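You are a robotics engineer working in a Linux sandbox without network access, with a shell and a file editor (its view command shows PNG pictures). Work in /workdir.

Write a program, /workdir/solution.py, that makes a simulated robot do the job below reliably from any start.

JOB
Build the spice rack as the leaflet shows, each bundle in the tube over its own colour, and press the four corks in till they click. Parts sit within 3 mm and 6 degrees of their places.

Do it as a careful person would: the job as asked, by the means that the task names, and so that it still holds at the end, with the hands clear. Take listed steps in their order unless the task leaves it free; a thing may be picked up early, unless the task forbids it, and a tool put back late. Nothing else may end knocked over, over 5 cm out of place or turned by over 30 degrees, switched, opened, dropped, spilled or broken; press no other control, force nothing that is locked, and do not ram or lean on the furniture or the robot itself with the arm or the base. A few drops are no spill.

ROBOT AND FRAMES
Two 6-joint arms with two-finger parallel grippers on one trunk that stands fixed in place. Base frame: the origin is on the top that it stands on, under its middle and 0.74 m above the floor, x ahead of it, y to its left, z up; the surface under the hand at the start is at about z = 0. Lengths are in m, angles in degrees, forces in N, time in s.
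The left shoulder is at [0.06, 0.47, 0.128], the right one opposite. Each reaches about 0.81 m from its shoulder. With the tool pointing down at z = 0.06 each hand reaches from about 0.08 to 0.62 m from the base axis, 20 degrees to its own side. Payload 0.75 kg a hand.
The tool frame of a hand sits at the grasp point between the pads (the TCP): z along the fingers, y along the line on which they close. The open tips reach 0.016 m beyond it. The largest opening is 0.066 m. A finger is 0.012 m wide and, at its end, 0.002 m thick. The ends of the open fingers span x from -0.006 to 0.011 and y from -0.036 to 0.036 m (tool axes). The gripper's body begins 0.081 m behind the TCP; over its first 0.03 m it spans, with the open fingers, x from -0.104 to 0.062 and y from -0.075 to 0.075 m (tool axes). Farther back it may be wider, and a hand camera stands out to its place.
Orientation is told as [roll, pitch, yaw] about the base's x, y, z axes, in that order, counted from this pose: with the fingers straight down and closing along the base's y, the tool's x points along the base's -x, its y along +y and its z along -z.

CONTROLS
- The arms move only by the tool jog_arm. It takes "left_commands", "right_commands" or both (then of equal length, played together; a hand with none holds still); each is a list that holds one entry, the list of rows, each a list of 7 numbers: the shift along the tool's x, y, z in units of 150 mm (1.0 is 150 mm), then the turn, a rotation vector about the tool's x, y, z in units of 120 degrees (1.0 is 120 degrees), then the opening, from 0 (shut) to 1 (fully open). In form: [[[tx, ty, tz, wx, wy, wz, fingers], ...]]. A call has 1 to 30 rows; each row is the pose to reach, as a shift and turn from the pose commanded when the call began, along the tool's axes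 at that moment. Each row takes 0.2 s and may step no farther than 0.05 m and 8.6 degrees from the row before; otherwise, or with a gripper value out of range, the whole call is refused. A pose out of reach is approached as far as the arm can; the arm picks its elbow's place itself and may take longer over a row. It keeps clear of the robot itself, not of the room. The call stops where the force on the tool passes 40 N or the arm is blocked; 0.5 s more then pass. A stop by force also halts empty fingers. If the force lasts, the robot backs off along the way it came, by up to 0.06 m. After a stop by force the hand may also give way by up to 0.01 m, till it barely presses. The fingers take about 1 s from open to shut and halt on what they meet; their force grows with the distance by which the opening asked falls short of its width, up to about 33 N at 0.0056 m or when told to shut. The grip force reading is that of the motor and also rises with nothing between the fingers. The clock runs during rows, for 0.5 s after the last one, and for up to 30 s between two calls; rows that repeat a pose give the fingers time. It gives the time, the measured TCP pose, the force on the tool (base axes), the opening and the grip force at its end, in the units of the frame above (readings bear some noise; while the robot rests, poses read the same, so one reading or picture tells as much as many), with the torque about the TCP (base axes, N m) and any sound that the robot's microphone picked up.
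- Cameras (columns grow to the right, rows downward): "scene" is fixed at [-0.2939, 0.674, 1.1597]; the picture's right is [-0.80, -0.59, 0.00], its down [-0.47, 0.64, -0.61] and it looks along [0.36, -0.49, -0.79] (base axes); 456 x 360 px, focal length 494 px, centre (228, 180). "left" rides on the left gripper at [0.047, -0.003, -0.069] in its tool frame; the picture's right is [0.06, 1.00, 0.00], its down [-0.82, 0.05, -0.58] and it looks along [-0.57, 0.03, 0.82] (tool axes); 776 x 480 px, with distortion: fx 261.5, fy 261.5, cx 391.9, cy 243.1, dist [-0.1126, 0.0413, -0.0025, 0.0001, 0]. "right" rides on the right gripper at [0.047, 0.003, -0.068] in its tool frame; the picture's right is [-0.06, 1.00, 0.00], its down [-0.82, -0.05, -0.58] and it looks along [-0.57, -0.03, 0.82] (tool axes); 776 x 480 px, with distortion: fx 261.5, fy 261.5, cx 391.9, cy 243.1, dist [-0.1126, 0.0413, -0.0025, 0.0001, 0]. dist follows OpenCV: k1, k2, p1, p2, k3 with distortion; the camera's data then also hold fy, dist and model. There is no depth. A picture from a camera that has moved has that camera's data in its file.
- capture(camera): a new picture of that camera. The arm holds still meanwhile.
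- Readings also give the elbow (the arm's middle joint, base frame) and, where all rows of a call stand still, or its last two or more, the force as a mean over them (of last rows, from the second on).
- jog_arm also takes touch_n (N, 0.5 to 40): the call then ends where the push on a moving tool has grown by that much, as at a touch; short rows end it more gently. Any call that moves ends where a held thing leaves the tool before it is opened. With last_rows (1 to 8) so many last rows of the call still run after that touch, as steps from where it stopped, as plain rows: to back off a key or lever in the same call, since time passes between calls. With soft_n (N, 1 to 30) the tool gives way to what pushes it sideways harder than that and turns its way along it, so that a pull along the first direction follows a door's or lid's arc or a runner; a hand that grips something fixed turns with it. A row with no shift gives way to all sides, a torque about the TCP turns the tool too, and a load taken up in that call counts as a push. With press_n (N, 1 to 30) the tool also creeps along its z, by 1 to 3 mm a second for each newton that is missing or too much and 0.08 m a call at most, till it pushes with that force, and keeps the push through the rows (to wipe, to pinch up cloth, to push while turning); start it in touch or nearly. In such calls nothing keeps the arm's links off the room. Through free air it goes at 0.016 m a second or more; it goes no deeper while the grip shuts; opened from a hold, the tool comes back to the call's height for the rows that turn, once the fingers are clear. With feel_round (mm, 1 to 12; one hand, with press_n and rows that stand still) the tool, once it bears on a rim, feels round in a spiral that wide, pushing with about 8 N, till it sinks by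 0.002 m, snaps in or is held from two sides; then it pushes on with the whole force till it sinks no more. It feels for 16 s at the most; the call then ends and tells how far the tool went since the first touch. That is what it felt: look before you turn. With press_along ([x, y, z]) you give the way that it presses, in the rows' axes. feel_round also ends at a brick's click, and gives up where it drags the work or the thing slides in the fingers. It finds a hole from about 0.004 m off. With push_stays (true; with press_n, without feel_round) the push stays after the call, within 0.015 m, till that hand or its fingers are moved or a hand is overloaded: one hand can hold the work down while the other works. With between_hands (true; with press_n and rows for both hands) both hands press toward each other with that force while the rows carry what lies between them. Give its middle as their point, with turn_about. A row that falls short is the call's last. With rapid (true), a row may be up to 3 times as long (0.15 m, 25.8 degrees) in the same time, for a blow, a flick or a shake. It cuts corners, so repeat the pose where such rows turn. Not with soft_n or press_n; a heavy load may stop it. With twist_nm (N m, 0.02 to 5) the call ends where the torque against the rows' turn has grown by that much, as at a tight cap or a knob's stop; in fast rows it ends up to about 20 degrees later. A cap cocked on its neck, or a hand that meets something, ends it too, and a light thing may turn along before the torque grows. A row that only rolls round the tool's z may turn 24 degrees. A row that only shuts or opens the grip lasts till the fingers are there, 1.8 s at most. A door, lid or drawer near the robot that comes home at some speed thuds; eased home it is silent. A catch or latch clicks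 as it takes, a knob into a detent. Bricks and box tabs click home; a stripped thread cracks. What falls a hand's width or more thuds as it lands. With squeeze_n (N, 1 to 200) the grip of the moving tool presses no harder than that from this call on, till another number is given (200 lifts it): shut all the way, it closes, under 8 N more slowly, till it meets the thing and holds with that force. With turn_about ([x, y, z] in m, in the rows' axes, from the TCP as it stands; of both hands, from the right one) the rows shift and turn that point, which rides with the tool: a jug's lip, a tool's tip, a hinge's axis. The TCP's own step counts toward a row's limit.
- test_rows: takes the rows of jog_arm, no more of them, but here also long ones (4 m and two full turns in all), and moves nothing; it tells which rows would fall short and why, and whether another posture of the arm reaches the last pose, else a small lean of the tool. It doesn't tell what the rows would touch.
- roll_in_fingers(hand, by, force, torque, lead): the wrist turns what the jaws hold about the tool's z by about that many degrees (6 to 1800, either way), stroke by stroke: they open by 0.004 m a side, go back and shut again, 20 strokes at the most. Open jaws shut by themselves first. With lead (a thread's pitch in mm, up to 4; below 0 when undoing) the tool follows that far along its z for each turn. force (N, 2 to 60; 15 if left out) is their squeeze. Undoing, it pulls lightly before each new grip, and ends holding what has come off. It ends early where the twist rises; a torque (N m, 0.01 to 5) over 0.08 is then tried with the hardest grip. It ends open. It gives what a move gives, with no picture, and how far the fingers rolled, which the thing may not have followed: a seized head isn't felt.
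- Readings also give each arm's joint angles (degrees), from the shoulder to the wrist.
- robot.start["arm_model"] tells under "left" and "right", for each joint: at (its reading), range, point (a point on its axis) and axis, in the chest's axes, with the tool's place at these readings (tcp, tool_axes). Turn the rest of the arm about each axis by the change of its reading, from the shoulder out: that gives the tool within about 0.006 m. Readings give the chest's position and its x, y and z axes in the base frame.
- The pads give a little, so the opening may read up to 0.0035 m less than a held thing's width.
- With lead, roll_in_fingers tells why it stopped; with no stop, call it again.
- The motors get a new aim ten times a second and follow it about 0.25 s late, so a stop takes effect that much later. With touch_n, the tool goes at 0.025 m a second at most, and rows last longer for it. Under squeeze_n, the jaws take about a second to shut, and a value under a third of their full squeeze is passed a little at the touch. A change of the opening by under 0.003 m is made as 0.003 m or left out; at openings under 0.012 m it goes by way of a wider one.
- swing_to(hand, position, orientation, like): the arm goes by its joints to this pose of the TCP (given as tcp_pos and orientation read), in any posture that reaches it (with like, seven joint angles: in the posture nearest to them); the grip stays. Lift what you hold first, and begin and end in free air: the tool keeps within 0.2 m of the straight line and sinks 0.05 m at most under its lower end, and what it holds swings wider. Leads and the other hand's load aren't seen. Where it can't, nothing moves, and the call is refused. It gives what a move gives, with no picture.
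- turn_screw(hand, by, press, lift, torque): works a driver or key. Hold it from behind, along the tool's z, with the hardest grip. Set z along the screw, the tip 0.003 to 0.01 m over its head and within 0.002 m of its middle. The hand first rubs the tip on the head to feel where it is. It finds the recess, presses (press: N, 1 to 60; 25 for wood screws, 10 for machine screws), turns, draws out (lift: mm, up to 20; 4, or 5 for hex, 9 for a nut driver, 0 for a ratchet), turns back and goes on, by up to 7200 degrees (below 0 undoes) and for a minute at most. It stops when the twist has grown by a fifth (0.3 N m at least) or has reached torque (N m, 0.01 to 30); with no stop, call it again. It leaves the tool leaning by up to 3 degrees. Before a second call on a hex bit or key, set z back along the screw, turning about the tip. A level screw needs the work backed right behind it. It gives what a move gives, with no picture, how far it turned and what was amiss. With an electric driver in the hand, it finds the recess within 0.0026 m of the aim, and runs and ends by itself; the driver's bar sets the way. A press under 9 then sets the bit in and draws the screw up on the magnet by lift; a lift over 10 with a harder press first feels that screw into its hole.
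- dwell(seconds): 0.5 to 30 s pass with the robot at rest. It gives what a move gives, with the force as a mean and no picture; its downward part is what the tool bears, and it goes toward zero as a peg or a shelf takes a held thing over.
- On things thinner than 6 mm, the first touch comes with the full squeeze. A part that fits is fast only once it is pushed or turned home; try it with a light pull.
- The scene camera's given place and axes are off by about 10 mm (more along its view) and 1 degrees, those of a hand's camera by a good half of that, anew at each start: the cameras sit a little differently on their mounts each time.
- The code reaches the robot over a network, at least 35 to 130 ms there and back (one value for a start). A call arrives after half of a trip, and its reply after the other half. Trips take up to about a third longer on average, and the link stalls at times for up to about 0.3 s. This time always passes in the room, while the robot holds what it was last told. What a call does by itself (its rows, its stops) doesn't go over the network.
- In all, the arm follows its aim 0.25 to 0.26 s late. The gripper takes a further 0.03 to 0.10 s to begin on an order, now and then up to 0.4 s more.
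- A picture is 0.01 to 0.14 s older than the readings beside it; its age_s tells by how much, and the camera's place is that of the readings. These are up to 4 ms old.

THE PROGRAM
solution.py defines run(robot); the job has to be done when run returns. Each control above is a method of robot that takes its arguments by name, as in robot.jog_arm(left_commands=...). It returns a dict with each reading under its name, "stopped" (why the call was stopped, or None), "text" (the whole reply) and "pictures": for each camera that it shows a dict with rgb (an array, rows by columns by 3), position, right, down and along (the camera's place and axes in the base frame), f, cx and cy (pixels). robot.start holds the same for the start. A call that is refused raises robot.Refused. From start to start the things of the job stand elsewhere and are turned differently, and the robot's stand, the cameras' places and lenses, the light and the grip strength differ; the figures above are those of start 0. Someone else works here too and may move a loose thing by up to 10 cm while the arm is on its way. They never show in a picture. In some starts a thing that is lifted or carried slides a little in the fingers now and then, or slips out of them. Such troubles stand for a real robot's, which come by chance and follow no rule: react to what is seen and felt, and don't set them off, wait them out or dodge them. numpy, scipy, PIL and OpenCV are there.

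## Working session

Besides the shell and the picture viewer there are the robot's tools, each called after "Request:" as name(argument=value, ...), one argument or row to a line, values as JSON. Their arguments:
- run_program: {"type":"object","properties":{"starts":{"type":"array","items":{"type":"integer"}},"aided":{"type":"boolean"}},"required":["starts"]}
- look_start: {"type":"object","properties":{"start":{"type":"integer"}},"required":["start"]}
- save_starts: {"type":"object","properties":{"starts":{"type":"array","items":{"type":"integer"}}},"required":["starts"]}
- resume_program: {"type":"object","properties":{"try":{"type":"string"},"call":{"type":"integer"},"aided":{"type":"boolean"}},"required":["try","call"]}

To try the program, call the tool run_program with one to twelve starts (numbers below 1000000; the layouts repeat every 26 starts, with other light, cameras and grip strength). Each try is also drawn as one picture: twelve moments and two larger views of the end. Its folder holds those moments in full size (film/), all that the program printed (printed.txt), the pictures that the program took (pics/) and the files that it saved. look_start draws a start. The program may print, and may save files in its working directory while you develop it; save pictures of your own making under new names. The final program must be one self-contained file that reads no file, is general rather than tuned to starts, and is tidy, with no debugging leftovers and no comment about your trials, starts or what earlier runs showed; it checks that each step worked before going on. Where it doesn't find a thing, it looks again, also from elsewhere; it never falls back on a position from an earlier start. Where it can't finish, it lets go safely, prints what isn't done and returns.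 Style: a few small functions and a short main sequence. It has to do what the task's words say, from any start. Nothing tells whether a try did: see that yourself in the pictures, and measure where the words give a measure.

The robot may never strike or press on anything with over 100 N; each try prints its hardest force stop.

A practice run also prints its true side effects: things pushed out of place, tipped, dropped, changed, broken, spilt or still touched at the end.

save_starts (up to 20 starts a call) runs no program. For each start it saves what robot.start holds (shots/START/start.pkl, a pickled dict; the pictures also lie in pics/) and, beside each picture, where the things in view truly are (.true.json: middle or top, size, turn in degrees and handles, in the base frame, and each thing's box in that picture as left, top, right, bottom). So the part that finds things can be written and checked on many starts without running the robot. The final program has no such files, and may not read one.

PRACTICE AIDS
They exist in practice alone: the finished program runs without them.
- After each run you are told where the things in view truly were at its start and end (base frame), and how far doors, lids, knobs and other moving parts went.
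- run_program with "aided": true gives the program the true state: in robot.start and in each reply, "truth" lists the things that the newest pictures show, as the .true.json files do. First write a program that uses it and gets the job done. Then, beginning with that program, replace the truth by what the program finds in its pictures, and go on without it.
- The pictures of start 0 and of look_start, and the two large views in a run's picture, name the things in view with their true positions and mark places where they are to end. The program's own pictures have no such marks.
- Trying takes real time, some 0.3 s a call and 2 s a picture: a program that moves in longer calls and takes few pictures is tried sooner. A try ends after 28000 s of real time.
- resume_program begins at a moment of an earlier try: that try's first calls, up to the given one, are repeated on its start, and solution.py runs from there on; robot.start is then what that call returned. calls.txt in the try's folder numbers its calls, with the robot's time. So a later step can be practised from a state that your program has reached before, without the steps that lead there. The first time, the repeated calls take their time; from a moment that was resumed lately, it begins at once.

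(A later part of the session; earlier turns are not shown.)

```bash
cd /workdir; cat dbg/log.py dbg/resume.py build.py tmp/ed.py lw.sh lg.sh tmp/stat.py res.py; ls; ls tmp | head -100
```

```text
import pickle,time,os,functools,traceback
np.set_printoptions(precision=1,suppress=True,linewidth=200)
LOGF=open('log.txt','w'); T0=time.time(); STATE={'n':0,'fit':0,'quiet':0,'caps':0}
def say(*a): print(f"[{STATE['n']}|{time.time()-T0:.0f}]",*a,file=LOGF,flush=True)
def _show(v,look,M,s=2,pad=25):
    ol=v.outline(look,M)
    if not ol: return np.zeros((20,20,3),np.uint8)
    uv=np.vstack([o[2] for o in ol]); h,w=v.rgb.shape[:2]
    x0,y0=np.maximum(uv.min(0)-pad,0).astype(int); x1,y1=np.minimum(uv.max(0)+pad,(w,h)).astype(int)
    im=cv2.resize(np.clip(v.rgb[y0:y1,x0:x1]*1.4,0,255).astype(np.uint8),None,fx=s,fy=s,interpolation=cv2.INTER_CUBIC)
    for a,b in uv: cv2.circle(im,(int((a-x0+.5)*s),int((b-y0+.5)*s)),0,(0,255,255),-1)
    return im[::-1,::-1] if v.camera[2,1]>0 else im
def _name(look):
    return next((k.name for k in [FOOT,LEAFLET]+[k for k,_ in KIT] if k.look[0][1] is look[0][1]),'?')
_fit=fit
def fit(views,look,guess,spread,frame=None,*a,**k):
    f=_fit(views,look,guess,spread,frame,*a,**k)
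    if 'fits' in STATE: STATE['fits']=STATE['fits'][-12:]+[(f,views,look,guess,spread,frame)]
    if not STATE['quiet']: _logfit(f,views,look,guess,spread,frame)
    return f
def _logfit(f,views,look,guess,spread,frame,note=''):
    if 1:
        STATE['fit']+=1; fr=guess[:3,3] if frame is None else frame[:3,3]
        say('  fit#%d'%STATE['fit'],_name(look),'%.2f'%f.score,'d',(move(f.pose@inv(guess),fr)-fr)*1000,rotvec(f.pose@inv(guess))/DEG,note,'sd',np.sqrt(np.diag(f.cover))/np.repeat([MM,DEG],3))
        ims=[_show(v,look,f.pose) for v in views]; H=max(i.shape[0] for i in ims)
        cv2.imwrite('fit%03d.jpg'%STATE['fit'],np.hstack([np.pad(i,((0,H-i.shape[0]),(0,3),(0,0))) for i in ims])[...,::-1])
        pickle.dump(([(v.tag,v.camera,v.blocks,v.table_colour) for v in views],_name(look),guess,spread,frame,f.pose),open('fit%03d.pkl'%STATE['fit'],'wb'))
def _wrap(name,quiet=False,after=None):
    fn=globals()[name]
    def w(*a,**k):
        say(name); STATE['quiet']+=quiet
        try: r=fn(*a,**k)
        except Trouble as e: say(name,'TROUBLE',e); raise
        finally: STATE['quiet']-=quiet
        if after: after(r,*a)
        return r
    globals()[name]=w
def _save(world,tag):
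    pickle.dump(dict(arms=[{k:v for k,v in vars(a).items() if k not in('robot','load','reply','partner')} for a in world.arms],loads=[a.load and world.parts.index(a.load) for a in world.arms],
        parts=[(p.kind.name,p.pose,p.home) for p in world.parts],unseen=bool(world.unseen),built={(k.name,x):world.parts.index(p) for (k,x),p in world.built.items()}),open(f"state_{STATE['n']}_{tag}.pkl",'wb'))
def _load(world,f):
    d=pickle.load(open(f,'rb')); K={k.name:k for k in [FOOT,LEAFLET]+[k for k,_ in KIT]}
    world.parts=[Part(K[n],p,h) for n,p,h in d['parts']]; world.foot=world.parts[0]; world.unseen=world.unseen if d['unseen'] else []
    world.built={(K[k],x):world.parts[i] for (k,x),i in d.get('built',{}).items()}
    for a,v,l in zip(world.arms,d['arms'],d['loads']): vars(a).update(v); a.load=None if l is None else world.parts[l]
_wrap('calibrate',True,lambda r,w:say('misfit',adjust(w),np.array([s.found.score*100 for s in w.sightings]).round().astype(int),[a.errors[:6]/DEG for a in w.arms]))
_wrap('survey',True,lambda r,w:(say(' '.join(p.kind.name[:4]+'%.0f,%.0f'%tuple(p.middle[:2]*1000)+('/%.1f'%p.pose[2,2] if p.kind is CORK else '') for p in w.parts if not(p.home and w.setbacks))),_save(w,'survey')))
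def _plan(w,p):
    say('plan',p.part.kind.name,p.seat.x if p.seat else 'TABLE %s'%(p.goal[:2,3]*1000).round(),p.arm.side,'cost %.1f'%p.cost,'open',round(p.opening*1000),'from',p.part.middle*1000,'above',(p.above/DEG).round(),'toolz',(p.goal@p.grip)[:3,2]*10,'toolx',(p.goal@p.grip)[:3,0]*10,'grip',p.grip[:3,3]*1000)
_transfer=transfer
def transfer(w,p):
    _plan(w,p)
    try: _transfer(w,p)
    except Trouble as e: say('TROUBLE',e); raise
    _save(w,'placed'); STATE['done']=STATE.get('done',0)+1
    if STATE['done']>=globals().get('NSTOP',99): raise SystemExit
_wrap('lookouts',False,lambda r,w,arm,pts,*a:say('eyes',[(arm.camera(q)[:3,3]-np.mean(pts,0))*1000 for q in r]))
_glide=Arm.glide
def glide(self,goal,*a,**k):
    _glide(self,goal,*a,**k); e=(self.tool-goal)[:3,3]*1000; s=''
    if self.load: s=f"tip {(self.tool@inv(self.grip)-goal@inv(self.grip))[:3,3]*1000} z {(self.tool@inv(self.grip))[2,3]*1000:.1f}"
    say('  glide',self.side[0],'z%.1f'%(goal[2,3]*1000),'err',e,rotvec(self.tool@inv(goal))/DEG,s,'lead',(self.aim-self.read)/DEG,'w%.1f'%(self.width*1000),self.reply['stopped'] or '')
Arm.glide=glide
_peck=peck
def peck(arm,goal,h):
    r=_peck(arm,goal,h); say('PECK',arm.load.kind.name,'%.0f'%(h*1000),r,((arm.held-goal)[:3,3]-Z*h)*1000); return r
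_dip=dip
def dip(arm,goal,h):
    r=_dip(arm,goal,h); say('PECK dip','%.0f'%(h*1000),r,((arm.held-goal)[:3,3]-Z*h)*1000); return r
_mh=measure_held
def measure_held(world,arm,views):
    g=arm.held; STATE['quiet']+=1; STATE['fits']=[]
    try: _mh(world,arm,views)
    finally:
        STATE['quiet']-=1; a=max(STATE['fits'],key=lambda a:a[0].score); _logfit(*a[:3],g,a[4],None,' '.join('%.0f'%(a[0].score*100) for a in STATE['fits']))
_lower=lower
def lower(arm,goal,h,*a):
    r=_lower(arm,goal,h,*a); say('LOWER',r,(arm.held-goal)[:3,3]*1000); return r
_push=Arm.push
def push(self,point,force):
    t0=self.tool; _push(self,point,force); r=self.reply
    say('PUSH',self.side[0],force,r.get(self.side+'_mean force'),'tip',(move(self.tool@inv(t0),point)-point)*1000,'CLICK'*self.clicked)
Arm.push=push
_wrap('press'); _wrap('follow_foot',True); _wrap('free_hands')
_wrap('bundle_order',False,lambda r,w:say([k.name for k in r]))
class Spy:
    def __init__(s,r): s.r=r; s.start=r.start; s.Refused=r.Refused
    def __getattr__(s,n):
        def f(**k):
            try: r=getattr(s.r,n)(**k)
            except s.r.Refused as e: say('REFUSED',n,e); raise
            STATE['n']+=1
            if n=='capture':
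                STATE['truth']=r.get('truth'); STATE['pic']=f"{STATE['n']:03d}_{k['camera']}"; p=r['pictures'][k['camera']]
                pickle.dump({**{a:b for a,b in p.items() if a!='rgb'},'sig':p['rgb'][::40,::40].copy()},open('p'+STATE['pic']+'.pkl','wb'))
            extra=[l for l in r['text'].split('\n') if not l.startswith(('left_','right_','time_s','chest','stopped')) and 'joints allow' not in l and 'stops so far' not in l and l.strip()]
            if n!='capture' and (r['stopped'] or 'press_n' in k or extra): say('  ',n,{a:b for a,b in k.items() if 'commands' not in a},(r['stopped'] or '')[17:90],extra)
            return r
        return f
_view=World.view
def view(self,arm):
    v=_view(self,arm); v.tag=STATE['pic']
    if not STATE['quiet']: say('  view',v.tag)
    return v
World.view=view
_run=run
def run(robot):
    try: _run(Spy(robot))
    except Exception: say(traceback.format_exc()); print(traceback.format_exc()[-100:])

def _run(robot):
    robot.start=pickle.load(open('/workdir/shots/5/start.pkl','rb')); world=World(robot); _load(world,'/workdir/runs/029_start5/state_222_placed.pkl'); STATE['n']=222; STATE['world']=world
    globals()['bundle_order']=lambda w:list(BUNDLES.values())
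    across=skin_of([p.body for p in world.parts])[:,1]; world.strip=across.min()-.04,across.max()+.04
    work(world,leaflet_steps(world))
    free_hands(world)
import glob,sys
s=''.join(open(f).read() for f in sorted(glob.glob('/workdir/src/*.py')))
for d in sys.argv[1:]: s+='\n\n'+open(f'/workdir/dbg/{d}.py').read()
open('/workdir/solution.py','w').write(s); compile(s,'solution.py','exec'); print(len(s.splitlines()),'lines')
def sub(f,a,b,n=1):
    f='/workdir/'+f; s=open(f).read(); assert a in s,(f,a); assert n==0 or s.count(a)==n,(f,a,s.count(a)); open(f,'w').write(s.replace(a,b))
def between(f,a,b,new):
    f='/workdir/'+f; s=open(f).read(); i=s.index(a); j=s.index(b,i) if b else len(s); open(f,'w').write(s[:i]+new+s[j:])
#!/bin/bash
# window of a log: lw.sh RUN FROM TO [width]
grep -v "  view\|lookouts\|REFUSED\| foot [01]\.\|^ " runs/$1*/log.txt | sed 's/ sd \[.*//; s/ lead \[[^]]*\]//; s/  */ /g; s/\[ /[/g' | awk -F'[[|]' -v a=$2 -v b=$3 '$2>=a && $2<=b' | cut -c1-${4:-170}
#!/bin/bash
# compact view of a run's log
grep -v "glide\|  view\|stations\|plan_tr\|lookouts\|] pick$\|] place$\|  steps\|  joints\|eyes\|^ " runs/$1*/log.txt | sed 's/ sd \[.*//; s/ above \[[^]]*\]//; s/  */ /g' | cut -c1-${2:-150}
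import re,sys,glob,collections
for pat in sys.argv[1:]:
  for f in sorted(glob.glob(f'/workdir/runs/{pat}*/log.txt')):
    out=[]
    for l in open(f):
        l=l.split('] ',1)[-1]
        if m:=re.match(r'plan (\w+) (?:bundle )?(\S+).*? (left|right) cost (\S+)',l): out.append(f" {m[1][:4]}{'>T' if m[2]=='TABLE' else ''}{m[3][0].upper()}:")
        elif l.startswith('PECK'): out.append('+' if 'True' in l else '-')
        elif l.startswith('LOWER False'): out.append('J')
        elif l.startswith('TROUBLE'): out.append('!')
        elif l.startswith('press'): out.append(' P')
        elif l.startswith('PUSH') and 'CLICK' in l and not out[-1].isdigit(): out.append(re.search(r'(\d+)\. *\]',l)[1])
    print(f.split('/')[3][4:],''.join(out))
"""res.py RUN CALL [dbg...]: builds a solution that resumes from the state saved at that call"""
import glob,sys,subprocess
f=glob.glob(f'/workdir/runs/{sys.argv[1]}*/state_{sys.argv[2]}_*.pkl')[0]; n=int(f.split('/')[3].split('start')[1].split('_')[0])
open('/workdir/dbg/resume.py','w').write(f'''
def _run(robot):
    robot.start=pickle.load(open('/workdir/shots/{n%26}/start.pkl','rb')); world=World(robot); _load(world,'{f}'); STATE['n']={sys.argv[2]}; STATE['world']=world
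    globals()['bundle_order']=lambda w:list(BUNDLES.values())
    across=skin_of([p.body for p in world.parts])[:,1]; world.strip=across.min()-.04,across.max()+.04
    work(world,leaflet_steps(world))
    free_hands(world)
''')
subprocess.run(['python','build.py','log','resume']+sys.argv[3:]); print(f)
build.py
dbg
dev
lg.sh
lw.sh
pics
res.py
runs
shots
solution.py
src
start0
tmp
006_start3.pkl
006_start7.pkl
016_start17.pkl
016_start21.pkl
R.pkl
a.py
b.py
b1.py
bun.py
cal.py
cal2.py
cal3.py
cal4.py
data.py
dims.py
ed.py
fits.py
fr.py
fr2.py
fr3.py
fr4.py
held.py
held2.py
held3.py
jam.py
kreg.py
lay.py
left0.png
left1.png
lib.py
m.png
m2.png
m_bundle.png
m_cork.png
m_post.png
m_rail.png
m_tube.png
meas1.py
mont.py
o1.txt
o2.txt
p1.py
par.sh
right0.png
right1.png
s0.png
s1.png
seat.py
selfc.py
seq.py
seq2.py
sh.py
src_040
src_044
stat.py
sv.py
sv2.py
u.py
w1.py
```

```bash
cd /workdir; cat tmp/lib.py tmp/held3.py tmp/seat.py; ls runs | tail -30
```

```text
import glob,pickle,time,sys
for _f in sorted(glob.glob('/workdir/src/*.py')): exec(compile(open(_f).read(),_f,'exec'))
np.set_printoptions(precision=2,suppress=True,linewidth=170)
def show(v,look,M,s=3,pad=15,gain=1.3,box=None):
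    ol=v.outline(look,M)
    if not ol: return np.zeros((20,20,3),np.uint8)
    uv=np.vstack([o[2] for o in ol]); h,w=v.rgb.shape[:2]
    x0,y0=np.maximum(uv.min(0)-pad,0).astype(int); x1,y1=np.minimum(uv.max(0)+pad,(w,h)).astype(int)
    if box: x0,y0,x1,y1=box
    im=cv2.resize(np.clip(v.rgb[y0:y1,x0:x1]*gain,0,255).astype(np.uint8),None,fx=s,fy=s,interpolation=cv2.INTER_CUBIC)
    for a,b in uv[::1 if s>=2 else 2]: cv2.circle(im,(int((a-x0+.5)*s),int((b-y0+.5)*s)),0 if s<4 else 1,(0,255,255),-1)
    return im
def sheet(ims,out='/workdir/tmp/m.png',W=1500):
    from PIL import Image
    x=y=hh=0; pl=[]
    for im in ims:
        if x+im.shape[1]>W and x: x=0; y+=hh+3; hh=0
        pl.append((x,y,im)); x+=im.shape[1]+3; hh=max(hh,im.shape[0])
    S=Image.new('RGB',(W,y+hh))
    for x,y,im in pl: S.paste(Image.fromarray(im),(x,y))
    S.save(out)
def datasets(pat='runs/012_start*/log.pkl'):
    for f in sorted(glob.glob('/workdir/'+pat)):
        st,F,cal,LOG=pickle.load(open(f,'rb'))
        tf=[t for l in LOG[:10] for t in l['truth'] if 'foot' in t['name']][0]; d=np.r_[F[:2,3]-tf['centre'][:2],0]
        yield f.split('/')[3],st,F,cal,LOG,d
def fingers(T,w): return [(FINGER,T@pose(rot(Z*a))@shift(Y*w/2)) for a in(0,np.pi)]
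def view(l,col=None,extra=[]):
    b=planes_of(fingers(l['T'][l['side']],l['w'][l['side']])+extra); b[...,3]-=.003
    return View(l['pic'],l['C'],b,col)
class FakeRobot:
    class Refused(Exception): pass
    def __init__(s,start): s.start=start
def restore(world,l):
    for a,r,w in zip(world.arms,l['read'],l['w']): a.read=r; a.width=w
    arm=[a for a in world.arms if a.side==l['side']][0]
    return arm,world.view_of(arm,l['pic'])
def load_world(run,state=None,n=5):
    f=sorted(glob.glob(f'/workdir/runs/{run}*/state_*.pkl'),key=lambda f:int(f.split('_')[-2]))[-1] if state is None else glob.glob(f'/workdir/runs/{run}*/state_{state}_*.pkl')[0]
    n=int(f.split('/')[3].split('start')[1].split('_')[0])%26
    world=World(FakeRobot(pickle.load(open(f'/workdir/shots/{n}/start.pkl','rb'))))
    d=pickle.load(open(f,'rb')); K={k.name:k for k in [FOOT,LEAFLET]+[k for k,_ in KIT]}
    world.parts=[Part(K[n],p,h) for n,p,h in d['parts']]; world.foot=world.parts[0]; world.unseen=world.unseen if d['unseen'] else []
    world.built={(K[k],x):world.parts[i] for (k,x),i in d.get('built',{}).items()}
    for a,v,l in zip(world.arms,d['arms'],d['loads']): vars(a).update(v); a.load=None if l is None else world.parts[l]
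    return world
def pic_path(run,tag):
    d=glob.glob(f'/workdir/runs/{run}*')[0]
    caps=[int(l.split()[0]) for l in open(d+'/calls.txt') if 'capture' in l]
    mine=sorted(glob.glob(d+'/p*_*.pkl'),key=lambda f:int(f.split('/p')[-1].split('_')[0])); pngs=sorted([f for f in glob.glob(d+'/pics/*.png') if '/000_' not in f],key=lambda f:int(f.split('/')[-1].split('_')[0]))
    return pngs[len(pngs)-len(mine)+mine.index(f'{d}/p{tag}.pkl')] if mine else f'{d}/pics/{tag}.png'
def load_pic(run,tag):
    import json
    f=pic_path(run,tag); p=json.load(open(f[:-3]+'json')); p['rgb']=cv2.imread(f)[...,::-1]; return p
def load_fit(run,n):
    vs,name,guess,spread,frame,M=pickle.load(open(sorted(glob.glob(f'/workdir/runs/{run}*/fit{n:03d}.pkl'))[0],'rb')); K={k.name:k for k in [FOOT,LEAFLET]+[k for k,_ in KIT]}
    return [View(load_pic(run,t),c,b,col) for t,c,b,col in vs],K[name],guess,spread,frame,M
def pic_view(world,run,tag):
    p=load_pic(run,tag); arm=world.arms['right' in tag]; T=camera_pose(p)@inv(arm.mount)
    arm.read=min(arm.postures(T,-1),key=lambda q:abs(q[3])); return world.view_of(arm,p)
def truth_world(n):
    import json
    T={}
    for f in glob.glob(f'/workdir/shots/{n}/pics/*.true.json'):
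        for t in json.load(open(f))['things']: T[(t['name'],tuple(t['centre']))]=t
    w=World(FakeRobot(pickle.load(open(f'/workdir/shots/{n}/start.pkl','rb')))); w.unseen=[]
    K={'basalt foot':FOOT,'rack post':POST,'rack rail':RAIL,'spice tube':TUBE,'tube cork':CORK,**{k.name:k for k in BUNDLES.values()}}
    for (name,c),t in sorted(T.items()):
        k=K[name]; yaw=t['yaw']*DEG-(np.pi/2 if t['tilt']==90 else 0)
        p=Part(k,flat(0,0,yaw)@k.rests[0],k is FOOT); p.pose=shift(np.r_[np.array(c[:2])-p.middle[:2],0])@p.pose
        w.parts.append(p)
        if k is FOOT: w.foot=p
    t=max([p for p in w.parts if p.kind is TUBE],key=lambda p:p.middle[0])
    w.parts.append(Part(LEAFLET,flat(t.middle[0]+.073,t.middle[1]+.25,0),True))
    across=skin_of([p.body for p in w.parts])[:,1]; w.strip=across.min()-.04,across.max()+.04
    return w
from held2 import *
def vscore(vs,look,M,tol):
    out=[]
    for v in vs:
        r=v.edges(look,M,3); out.append((r[:,7]*(abs(r[:,6])<tol)).sum()/max(len(r),30))
    return out
rng=np.random.default_rng(0)
for kd in sys.argv[1:]:
    good=[];bad=[];miss=0;tot=0;ims=[]
    for run,n,name in list(cases(['040','044'],kd))[::2 if kd=='cork' else 1]:
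        vs,kind,guess,tool,M=load_held(run,n); look=own(kind.look)
        f,fits=meas(vs,look,tool,inv(guess)@tool,good=2); d=dist(kind,f.pose,M)
        if d>2 or f.score<.5: ims.append(pair(vs,kind.look,f.pose,f'{run[2:3]+run[9:]}#{n} {f.score:.2f}',1))
        ref=f.pose; tool=shift(move(ref@inv(guess),tool[:3,3])-tool[:3,3])@tool
        g=inv(ref)@tool@twist(np.r_[rng.normal(0,(2,1,2))*MM,rng.normal(0,(1,6,1))*DEG])
        f2,fits2=meas(vs,look,tool,g,good=2); tot+=1; miss+=dist(kind,f2.pose,ref)>2
        row=lambda h:[h.score,min(vscore(vs,look,h.pose,.9)),min(vscore(vs,look,h.pose,1.5))]
        good.append(row(f)); w=[row(h) for h in fits+fits2 if dist(kind,h.pose,ref)>4]
        if w: bad.append(np.max(w,0))
    print(kd,'miss',miss,'/',tot); print(' good',*np.percentile(good,[0,5,20,50],axis=0).T); print(' bad ',*np.percentile(bad,[50,80,95,100],axis=0).T)
    if ims: sheet(ims,f'/workdir/tmp/m_{kd}.png')
from held2 import *
def seated(pats,kind):
    for pat in pats:
        for f in sorted(glob.glob(f'/workdir/runs/{pat}*/log.txt')):
            run=f.split('/')[3]; last=None; before=None
            for l in [*open(f),'] plan ']:
                m=re.search(r'fit#(\d+) (\w+)',l)
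                if m and m[2]!='foot':
                    if kind in l and re.search(r'\] \[.*?\] ((?:\d+ )+)sd',l): before=int(m[1])
                    last=int(m[1]) if kind in l and before and before!=int(m[1]) else None
                if '] plan ' in l or 'TROUBLE' in l:
                    if last: yield run,before,last
                    last=before=None
if __name__=='__main__':
    ims=[]
    for kd in ('vanilla','cinnamon','lemongrass','vetiver'):
      for run,b,a in seated(['040','044'],kd):
        vs,kind,guess,_,_,M=load_fit(run,a); vb=load_fit(run,b)[0]
        pts=move(guess,np.array([[x,y,z] for z in range(25,132,3) for x,y in((0,0),(3,0),(-3,0),(0,3),(0,-3))])*MM)
        out=[]
        for v in vs:
            w=min(vb,key=lambda w:norm(w.eye-v.eye)); ok=v.sees(pts)
            if ok.sum()<10: out.append('-'); continue
            ca,cb=(colour_logs(remap(u.rgb,u.pixel(pts[ok])[None]))[0] for u in (v,w))
            out.append(f"{ok.sum():3d} {np.median(ca,0)} ch {np.median(norm((ca-cb)*(1,1,.3),axis=1)):.2f}")
        sc=fit(vs,[(kind.look[0][0]._replace(edge=OWN),kind.look[0][1])],guess,(2,2,2,2,2,1)).score
        print(run[2:3]+run[9:],kd[:4],'%.2f'%sc,*out)
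        if run in('044_start7','044_start8','044_start5'): ims.append(pair(vs,kind.look,guess,run[9:],1.5))
    sheet(ims)
028_start5
029_start5
030_start5
031_start5
032_start5
033_start5
034_start5
035_start5
036_start5
037_start5
038_start5
039_start0
039_start1
039_start2
039_start3
040_start0
040_start1
040_start2
040_start3
041_start0
042_start5
043_start5
044_start10
044_start11
044_start4
044_start5
044_start6
044_start7
044_start8
044_start9
```

```bash
cd /workdir; python tmp/stat.py 040 044; cat tmp/held2.py; cat tmp/jam.py
```

```text
start0  postL:+ postR:+ railL:! railL:! railL:! railL:! railL:! railL:! cinn>TR: railL:+ tubeR:++ tubeR:++ tubeR:++ tubeR:-++ vaniR:++ lemoR:+ cinnR:+ veti>TR: vetiL:+ corkL:--+ corkR:+ corkL:+ corkR:--+ P8 P8 P8 P8
start1  postL:+ postR:+ railL:+ tubeR:++ tube>TR: tubeL:++ tube>TR: tubeR:++ tube>TR: tubeR:++ vaniR:+ vetiR:+ cinn>TR: cinnR:+ lemo>TR: lemoR:! lemoR:+ corkL:! corkL:--------! corkL:+ corkR:+ corkL:+ corkR:----+ P10 P8 P8 P8
start2  postL:+ postR:+ railL:! railL:! railL:! railL:+J! railL:! railL:! cinn>TR: railL:! railL:! railL:! railL:! railL:! railL:! railL:!
start3  postL:-+ postR:+ railL:+ tubeR:! tube>TR: tubeL:++ tube>TR: tubeL:++ tube>TR: tubeR:++ tube>TR: tubeR:++ vaniR:+--+ vetiR:+ lemoR:+ cinn>TR: cinnR:+ corkR:! corkR:+ corkR:-+ corkL:+ corkR:-----+ P14 P8 P10 P6
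start10  postR:+ postL:+ rail>TL: railR:+ tubeR:++ tubeR:++ tubeR:+J-+J! tubeR:! tubeR:! tubeR:! tube>TR: tubeL:! tubeL:! tubeL:! tubeL:! tubeL:! tubeL:! tubeL:! tubeL:! tubeL:!
start11  postL:+ postR:-++-+J++ railL:+ tubeR:-++ tubeR:++ tube>TR: tubeR:--++ tube>TR: tubeR:-++ vaniR:+ vetiR:+ lemoR:+ cinnR:+ corkL:+ corkR:+ corkL:+ corkR:+ P12 P10 P10 P10
start4  postR:+ postL:+ rail>TL: railR:-+ tubeR:++ tubeR:++J++ tubeR:++ tubeR:++ vaniR:----+ vetiR:+ lemoR:+ cinnR:+ corkR:+ corkR:+ corkL:+ corkR:--------!
start5  postL:+ postR:! postR:! postR:+ railL:+ tubeR:++J++J++ tubeR:++ tube>TR:! tubeL:--++ tube>TR: tubeR:++ vaniR:----+ vetiR:+ cinn>TR: cinnR:+ lemo>TR: lemoR:+ corkR:+ corkR:+ corkR:+ corkL:+ P8 P14 P18 P6
start6  postR:+ postL:+ railL:-+ tubeR:++ tubeR:++ tube>TR: tubeR:++ tube>TR: tubeR:++ vaniR:-+ vetiR:+ lemoR:+ cinnR:+ corkR:+ corkL:+ corkL:+ corkR:-----+-!
start7  postL:-+ postR:+ railL:-+ tubeR:++ tubeR:+J++ tubeR:++ tubeR:++ vaniR:+ cinnR:+ lemoR:+ vetiR:--------! vetiR:+ corkR:+ corkL:+ corkL:+ corkR:+ P10 P6 P12 P8
start8  postL:+ postR:+ railR:-+ tubeR:++ tubeR:++ tubeR:++ tubeR:++ vaniR:-------+ vetiR:+ lemoR:------+ cinnR:----+ corkR:+ corkL:+ corkR:+ corkL:+ P18 P20 P10 P6
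start9  postL:+ postR:+ rail>TL: railL:+ tubeR:++ tube>TR: tubeR:++ tubeR:++ tubeR:++ vaniR:+ vetiR:+ lemoR:+ cinn>TR: cinnR:+ corkR:+ corkL:+ corkL:+ cork>TR:! cork>TR:! corkR:-+ P12 P12 P12 P14
from held import *
def own(look): return [(p if p.edge==HAZY or p.mean is None else p._replace(edge=OWN),x) for p,x in look]
def meas(vs,look,tool,grip,swivels=(0,3,-3,6,-6,10,-10,15,-15),good=.75,spans=WIDE_SPANS[1:]):
    fits=[]
    for sw in swivels:
        fits.append(fit(vs,look,tool@pose(rot(Y*sw*DEG))@inv(grip),(3,2,3,2,4,2),tool,spans))
        if max(f.score for f in fits)>good: break
    return max(fits,key=lambda f:f.score),fits
def dist(kind,A,B):
    z=kind.hull.skin[:,2].max(); P=[[0,0,0],[0,0,z]] if kind is not RAIL else [[-.11,0,0],[.11,0,0]]
    return norm(move(A,P)-move(B,P),axis=1).max()*1000
if __name__=='__main__':
    out=[];ims=[]
    for run,n,name in cases(['040','044'],sys.argv[1]):
        vs,kind,guess,tool,M=load_held(run,n); grip=inv(guess)@tool
        f,fits=meas(vs,own(kind.look),tool,grip,good=2); d=dist(kind,f.pose,M); d0=dist(kind,f.pose,fits[0].pose)
        out.append((f.score,d,d0,sum(dist(kind,f.pose,g.pose)<1.5 for g in fits),max([g.score for g in fits if dist(kind,f.pose,g.pose)>4],default=0)))
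        if d>2 or d0>2 or f.score<.45: print(run,n,name,'%.2f old-new %.1f first-best %.1f'%(f.score,d,d0),[round(g.score*100) for g in fits]); ims.append(pair(vs,kind.look,f.pose,f'{run[2:3]+run[9:]}#{n}',1))
    print(np.percentile(out,[0,5,50,95,100],axis=0).T)
    if ims: sheet(ims)
import re,sys,glob
for pat in sys.argv[1:]:
  for f in sorted(glob.glob(f'/workdir/runs/{pat}*/log.txt')):
    L=open(f).read().split('\n'); start=0
    for i,l in enumerate(L):
        if '] plan ' in l: start=i
        if 'LOWER False' in l:
            out=[]
            for m in L[start+1:i+10]:
                if x:=re.search(r'fit#(\d+) (\w+).*? (\d\.\d\d) d \[(.*?)\] \[(.*?)\]',m):
                    if x[2]!='foot': out.append(f"<#{x[1]}{x[2]} {x[3]} {' '.join(x[4].split())}|{' '.join(x[5].split())}>")
                elif x:=re.search(r'tip \[(.*?)\] z (\S+)',m): out.append(f"{x[2]}({float(x[1].split()[2]):+.0f})")
                elif 'PECK' in m: out.append('P'+m.split()[4][0]+'['+' '.join(m.split('[')[-1].split()))
                elif 'LOWER False' in m: out.append('JAM')
            s=' '.join(out); k=s.rfind('JAM'); print(f.split('/')[3],L[i][:5],re.search(r'toolz \[(.*?)\]',L[start])[1],':',s[max(0,k-330):k+130],'\n')
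```

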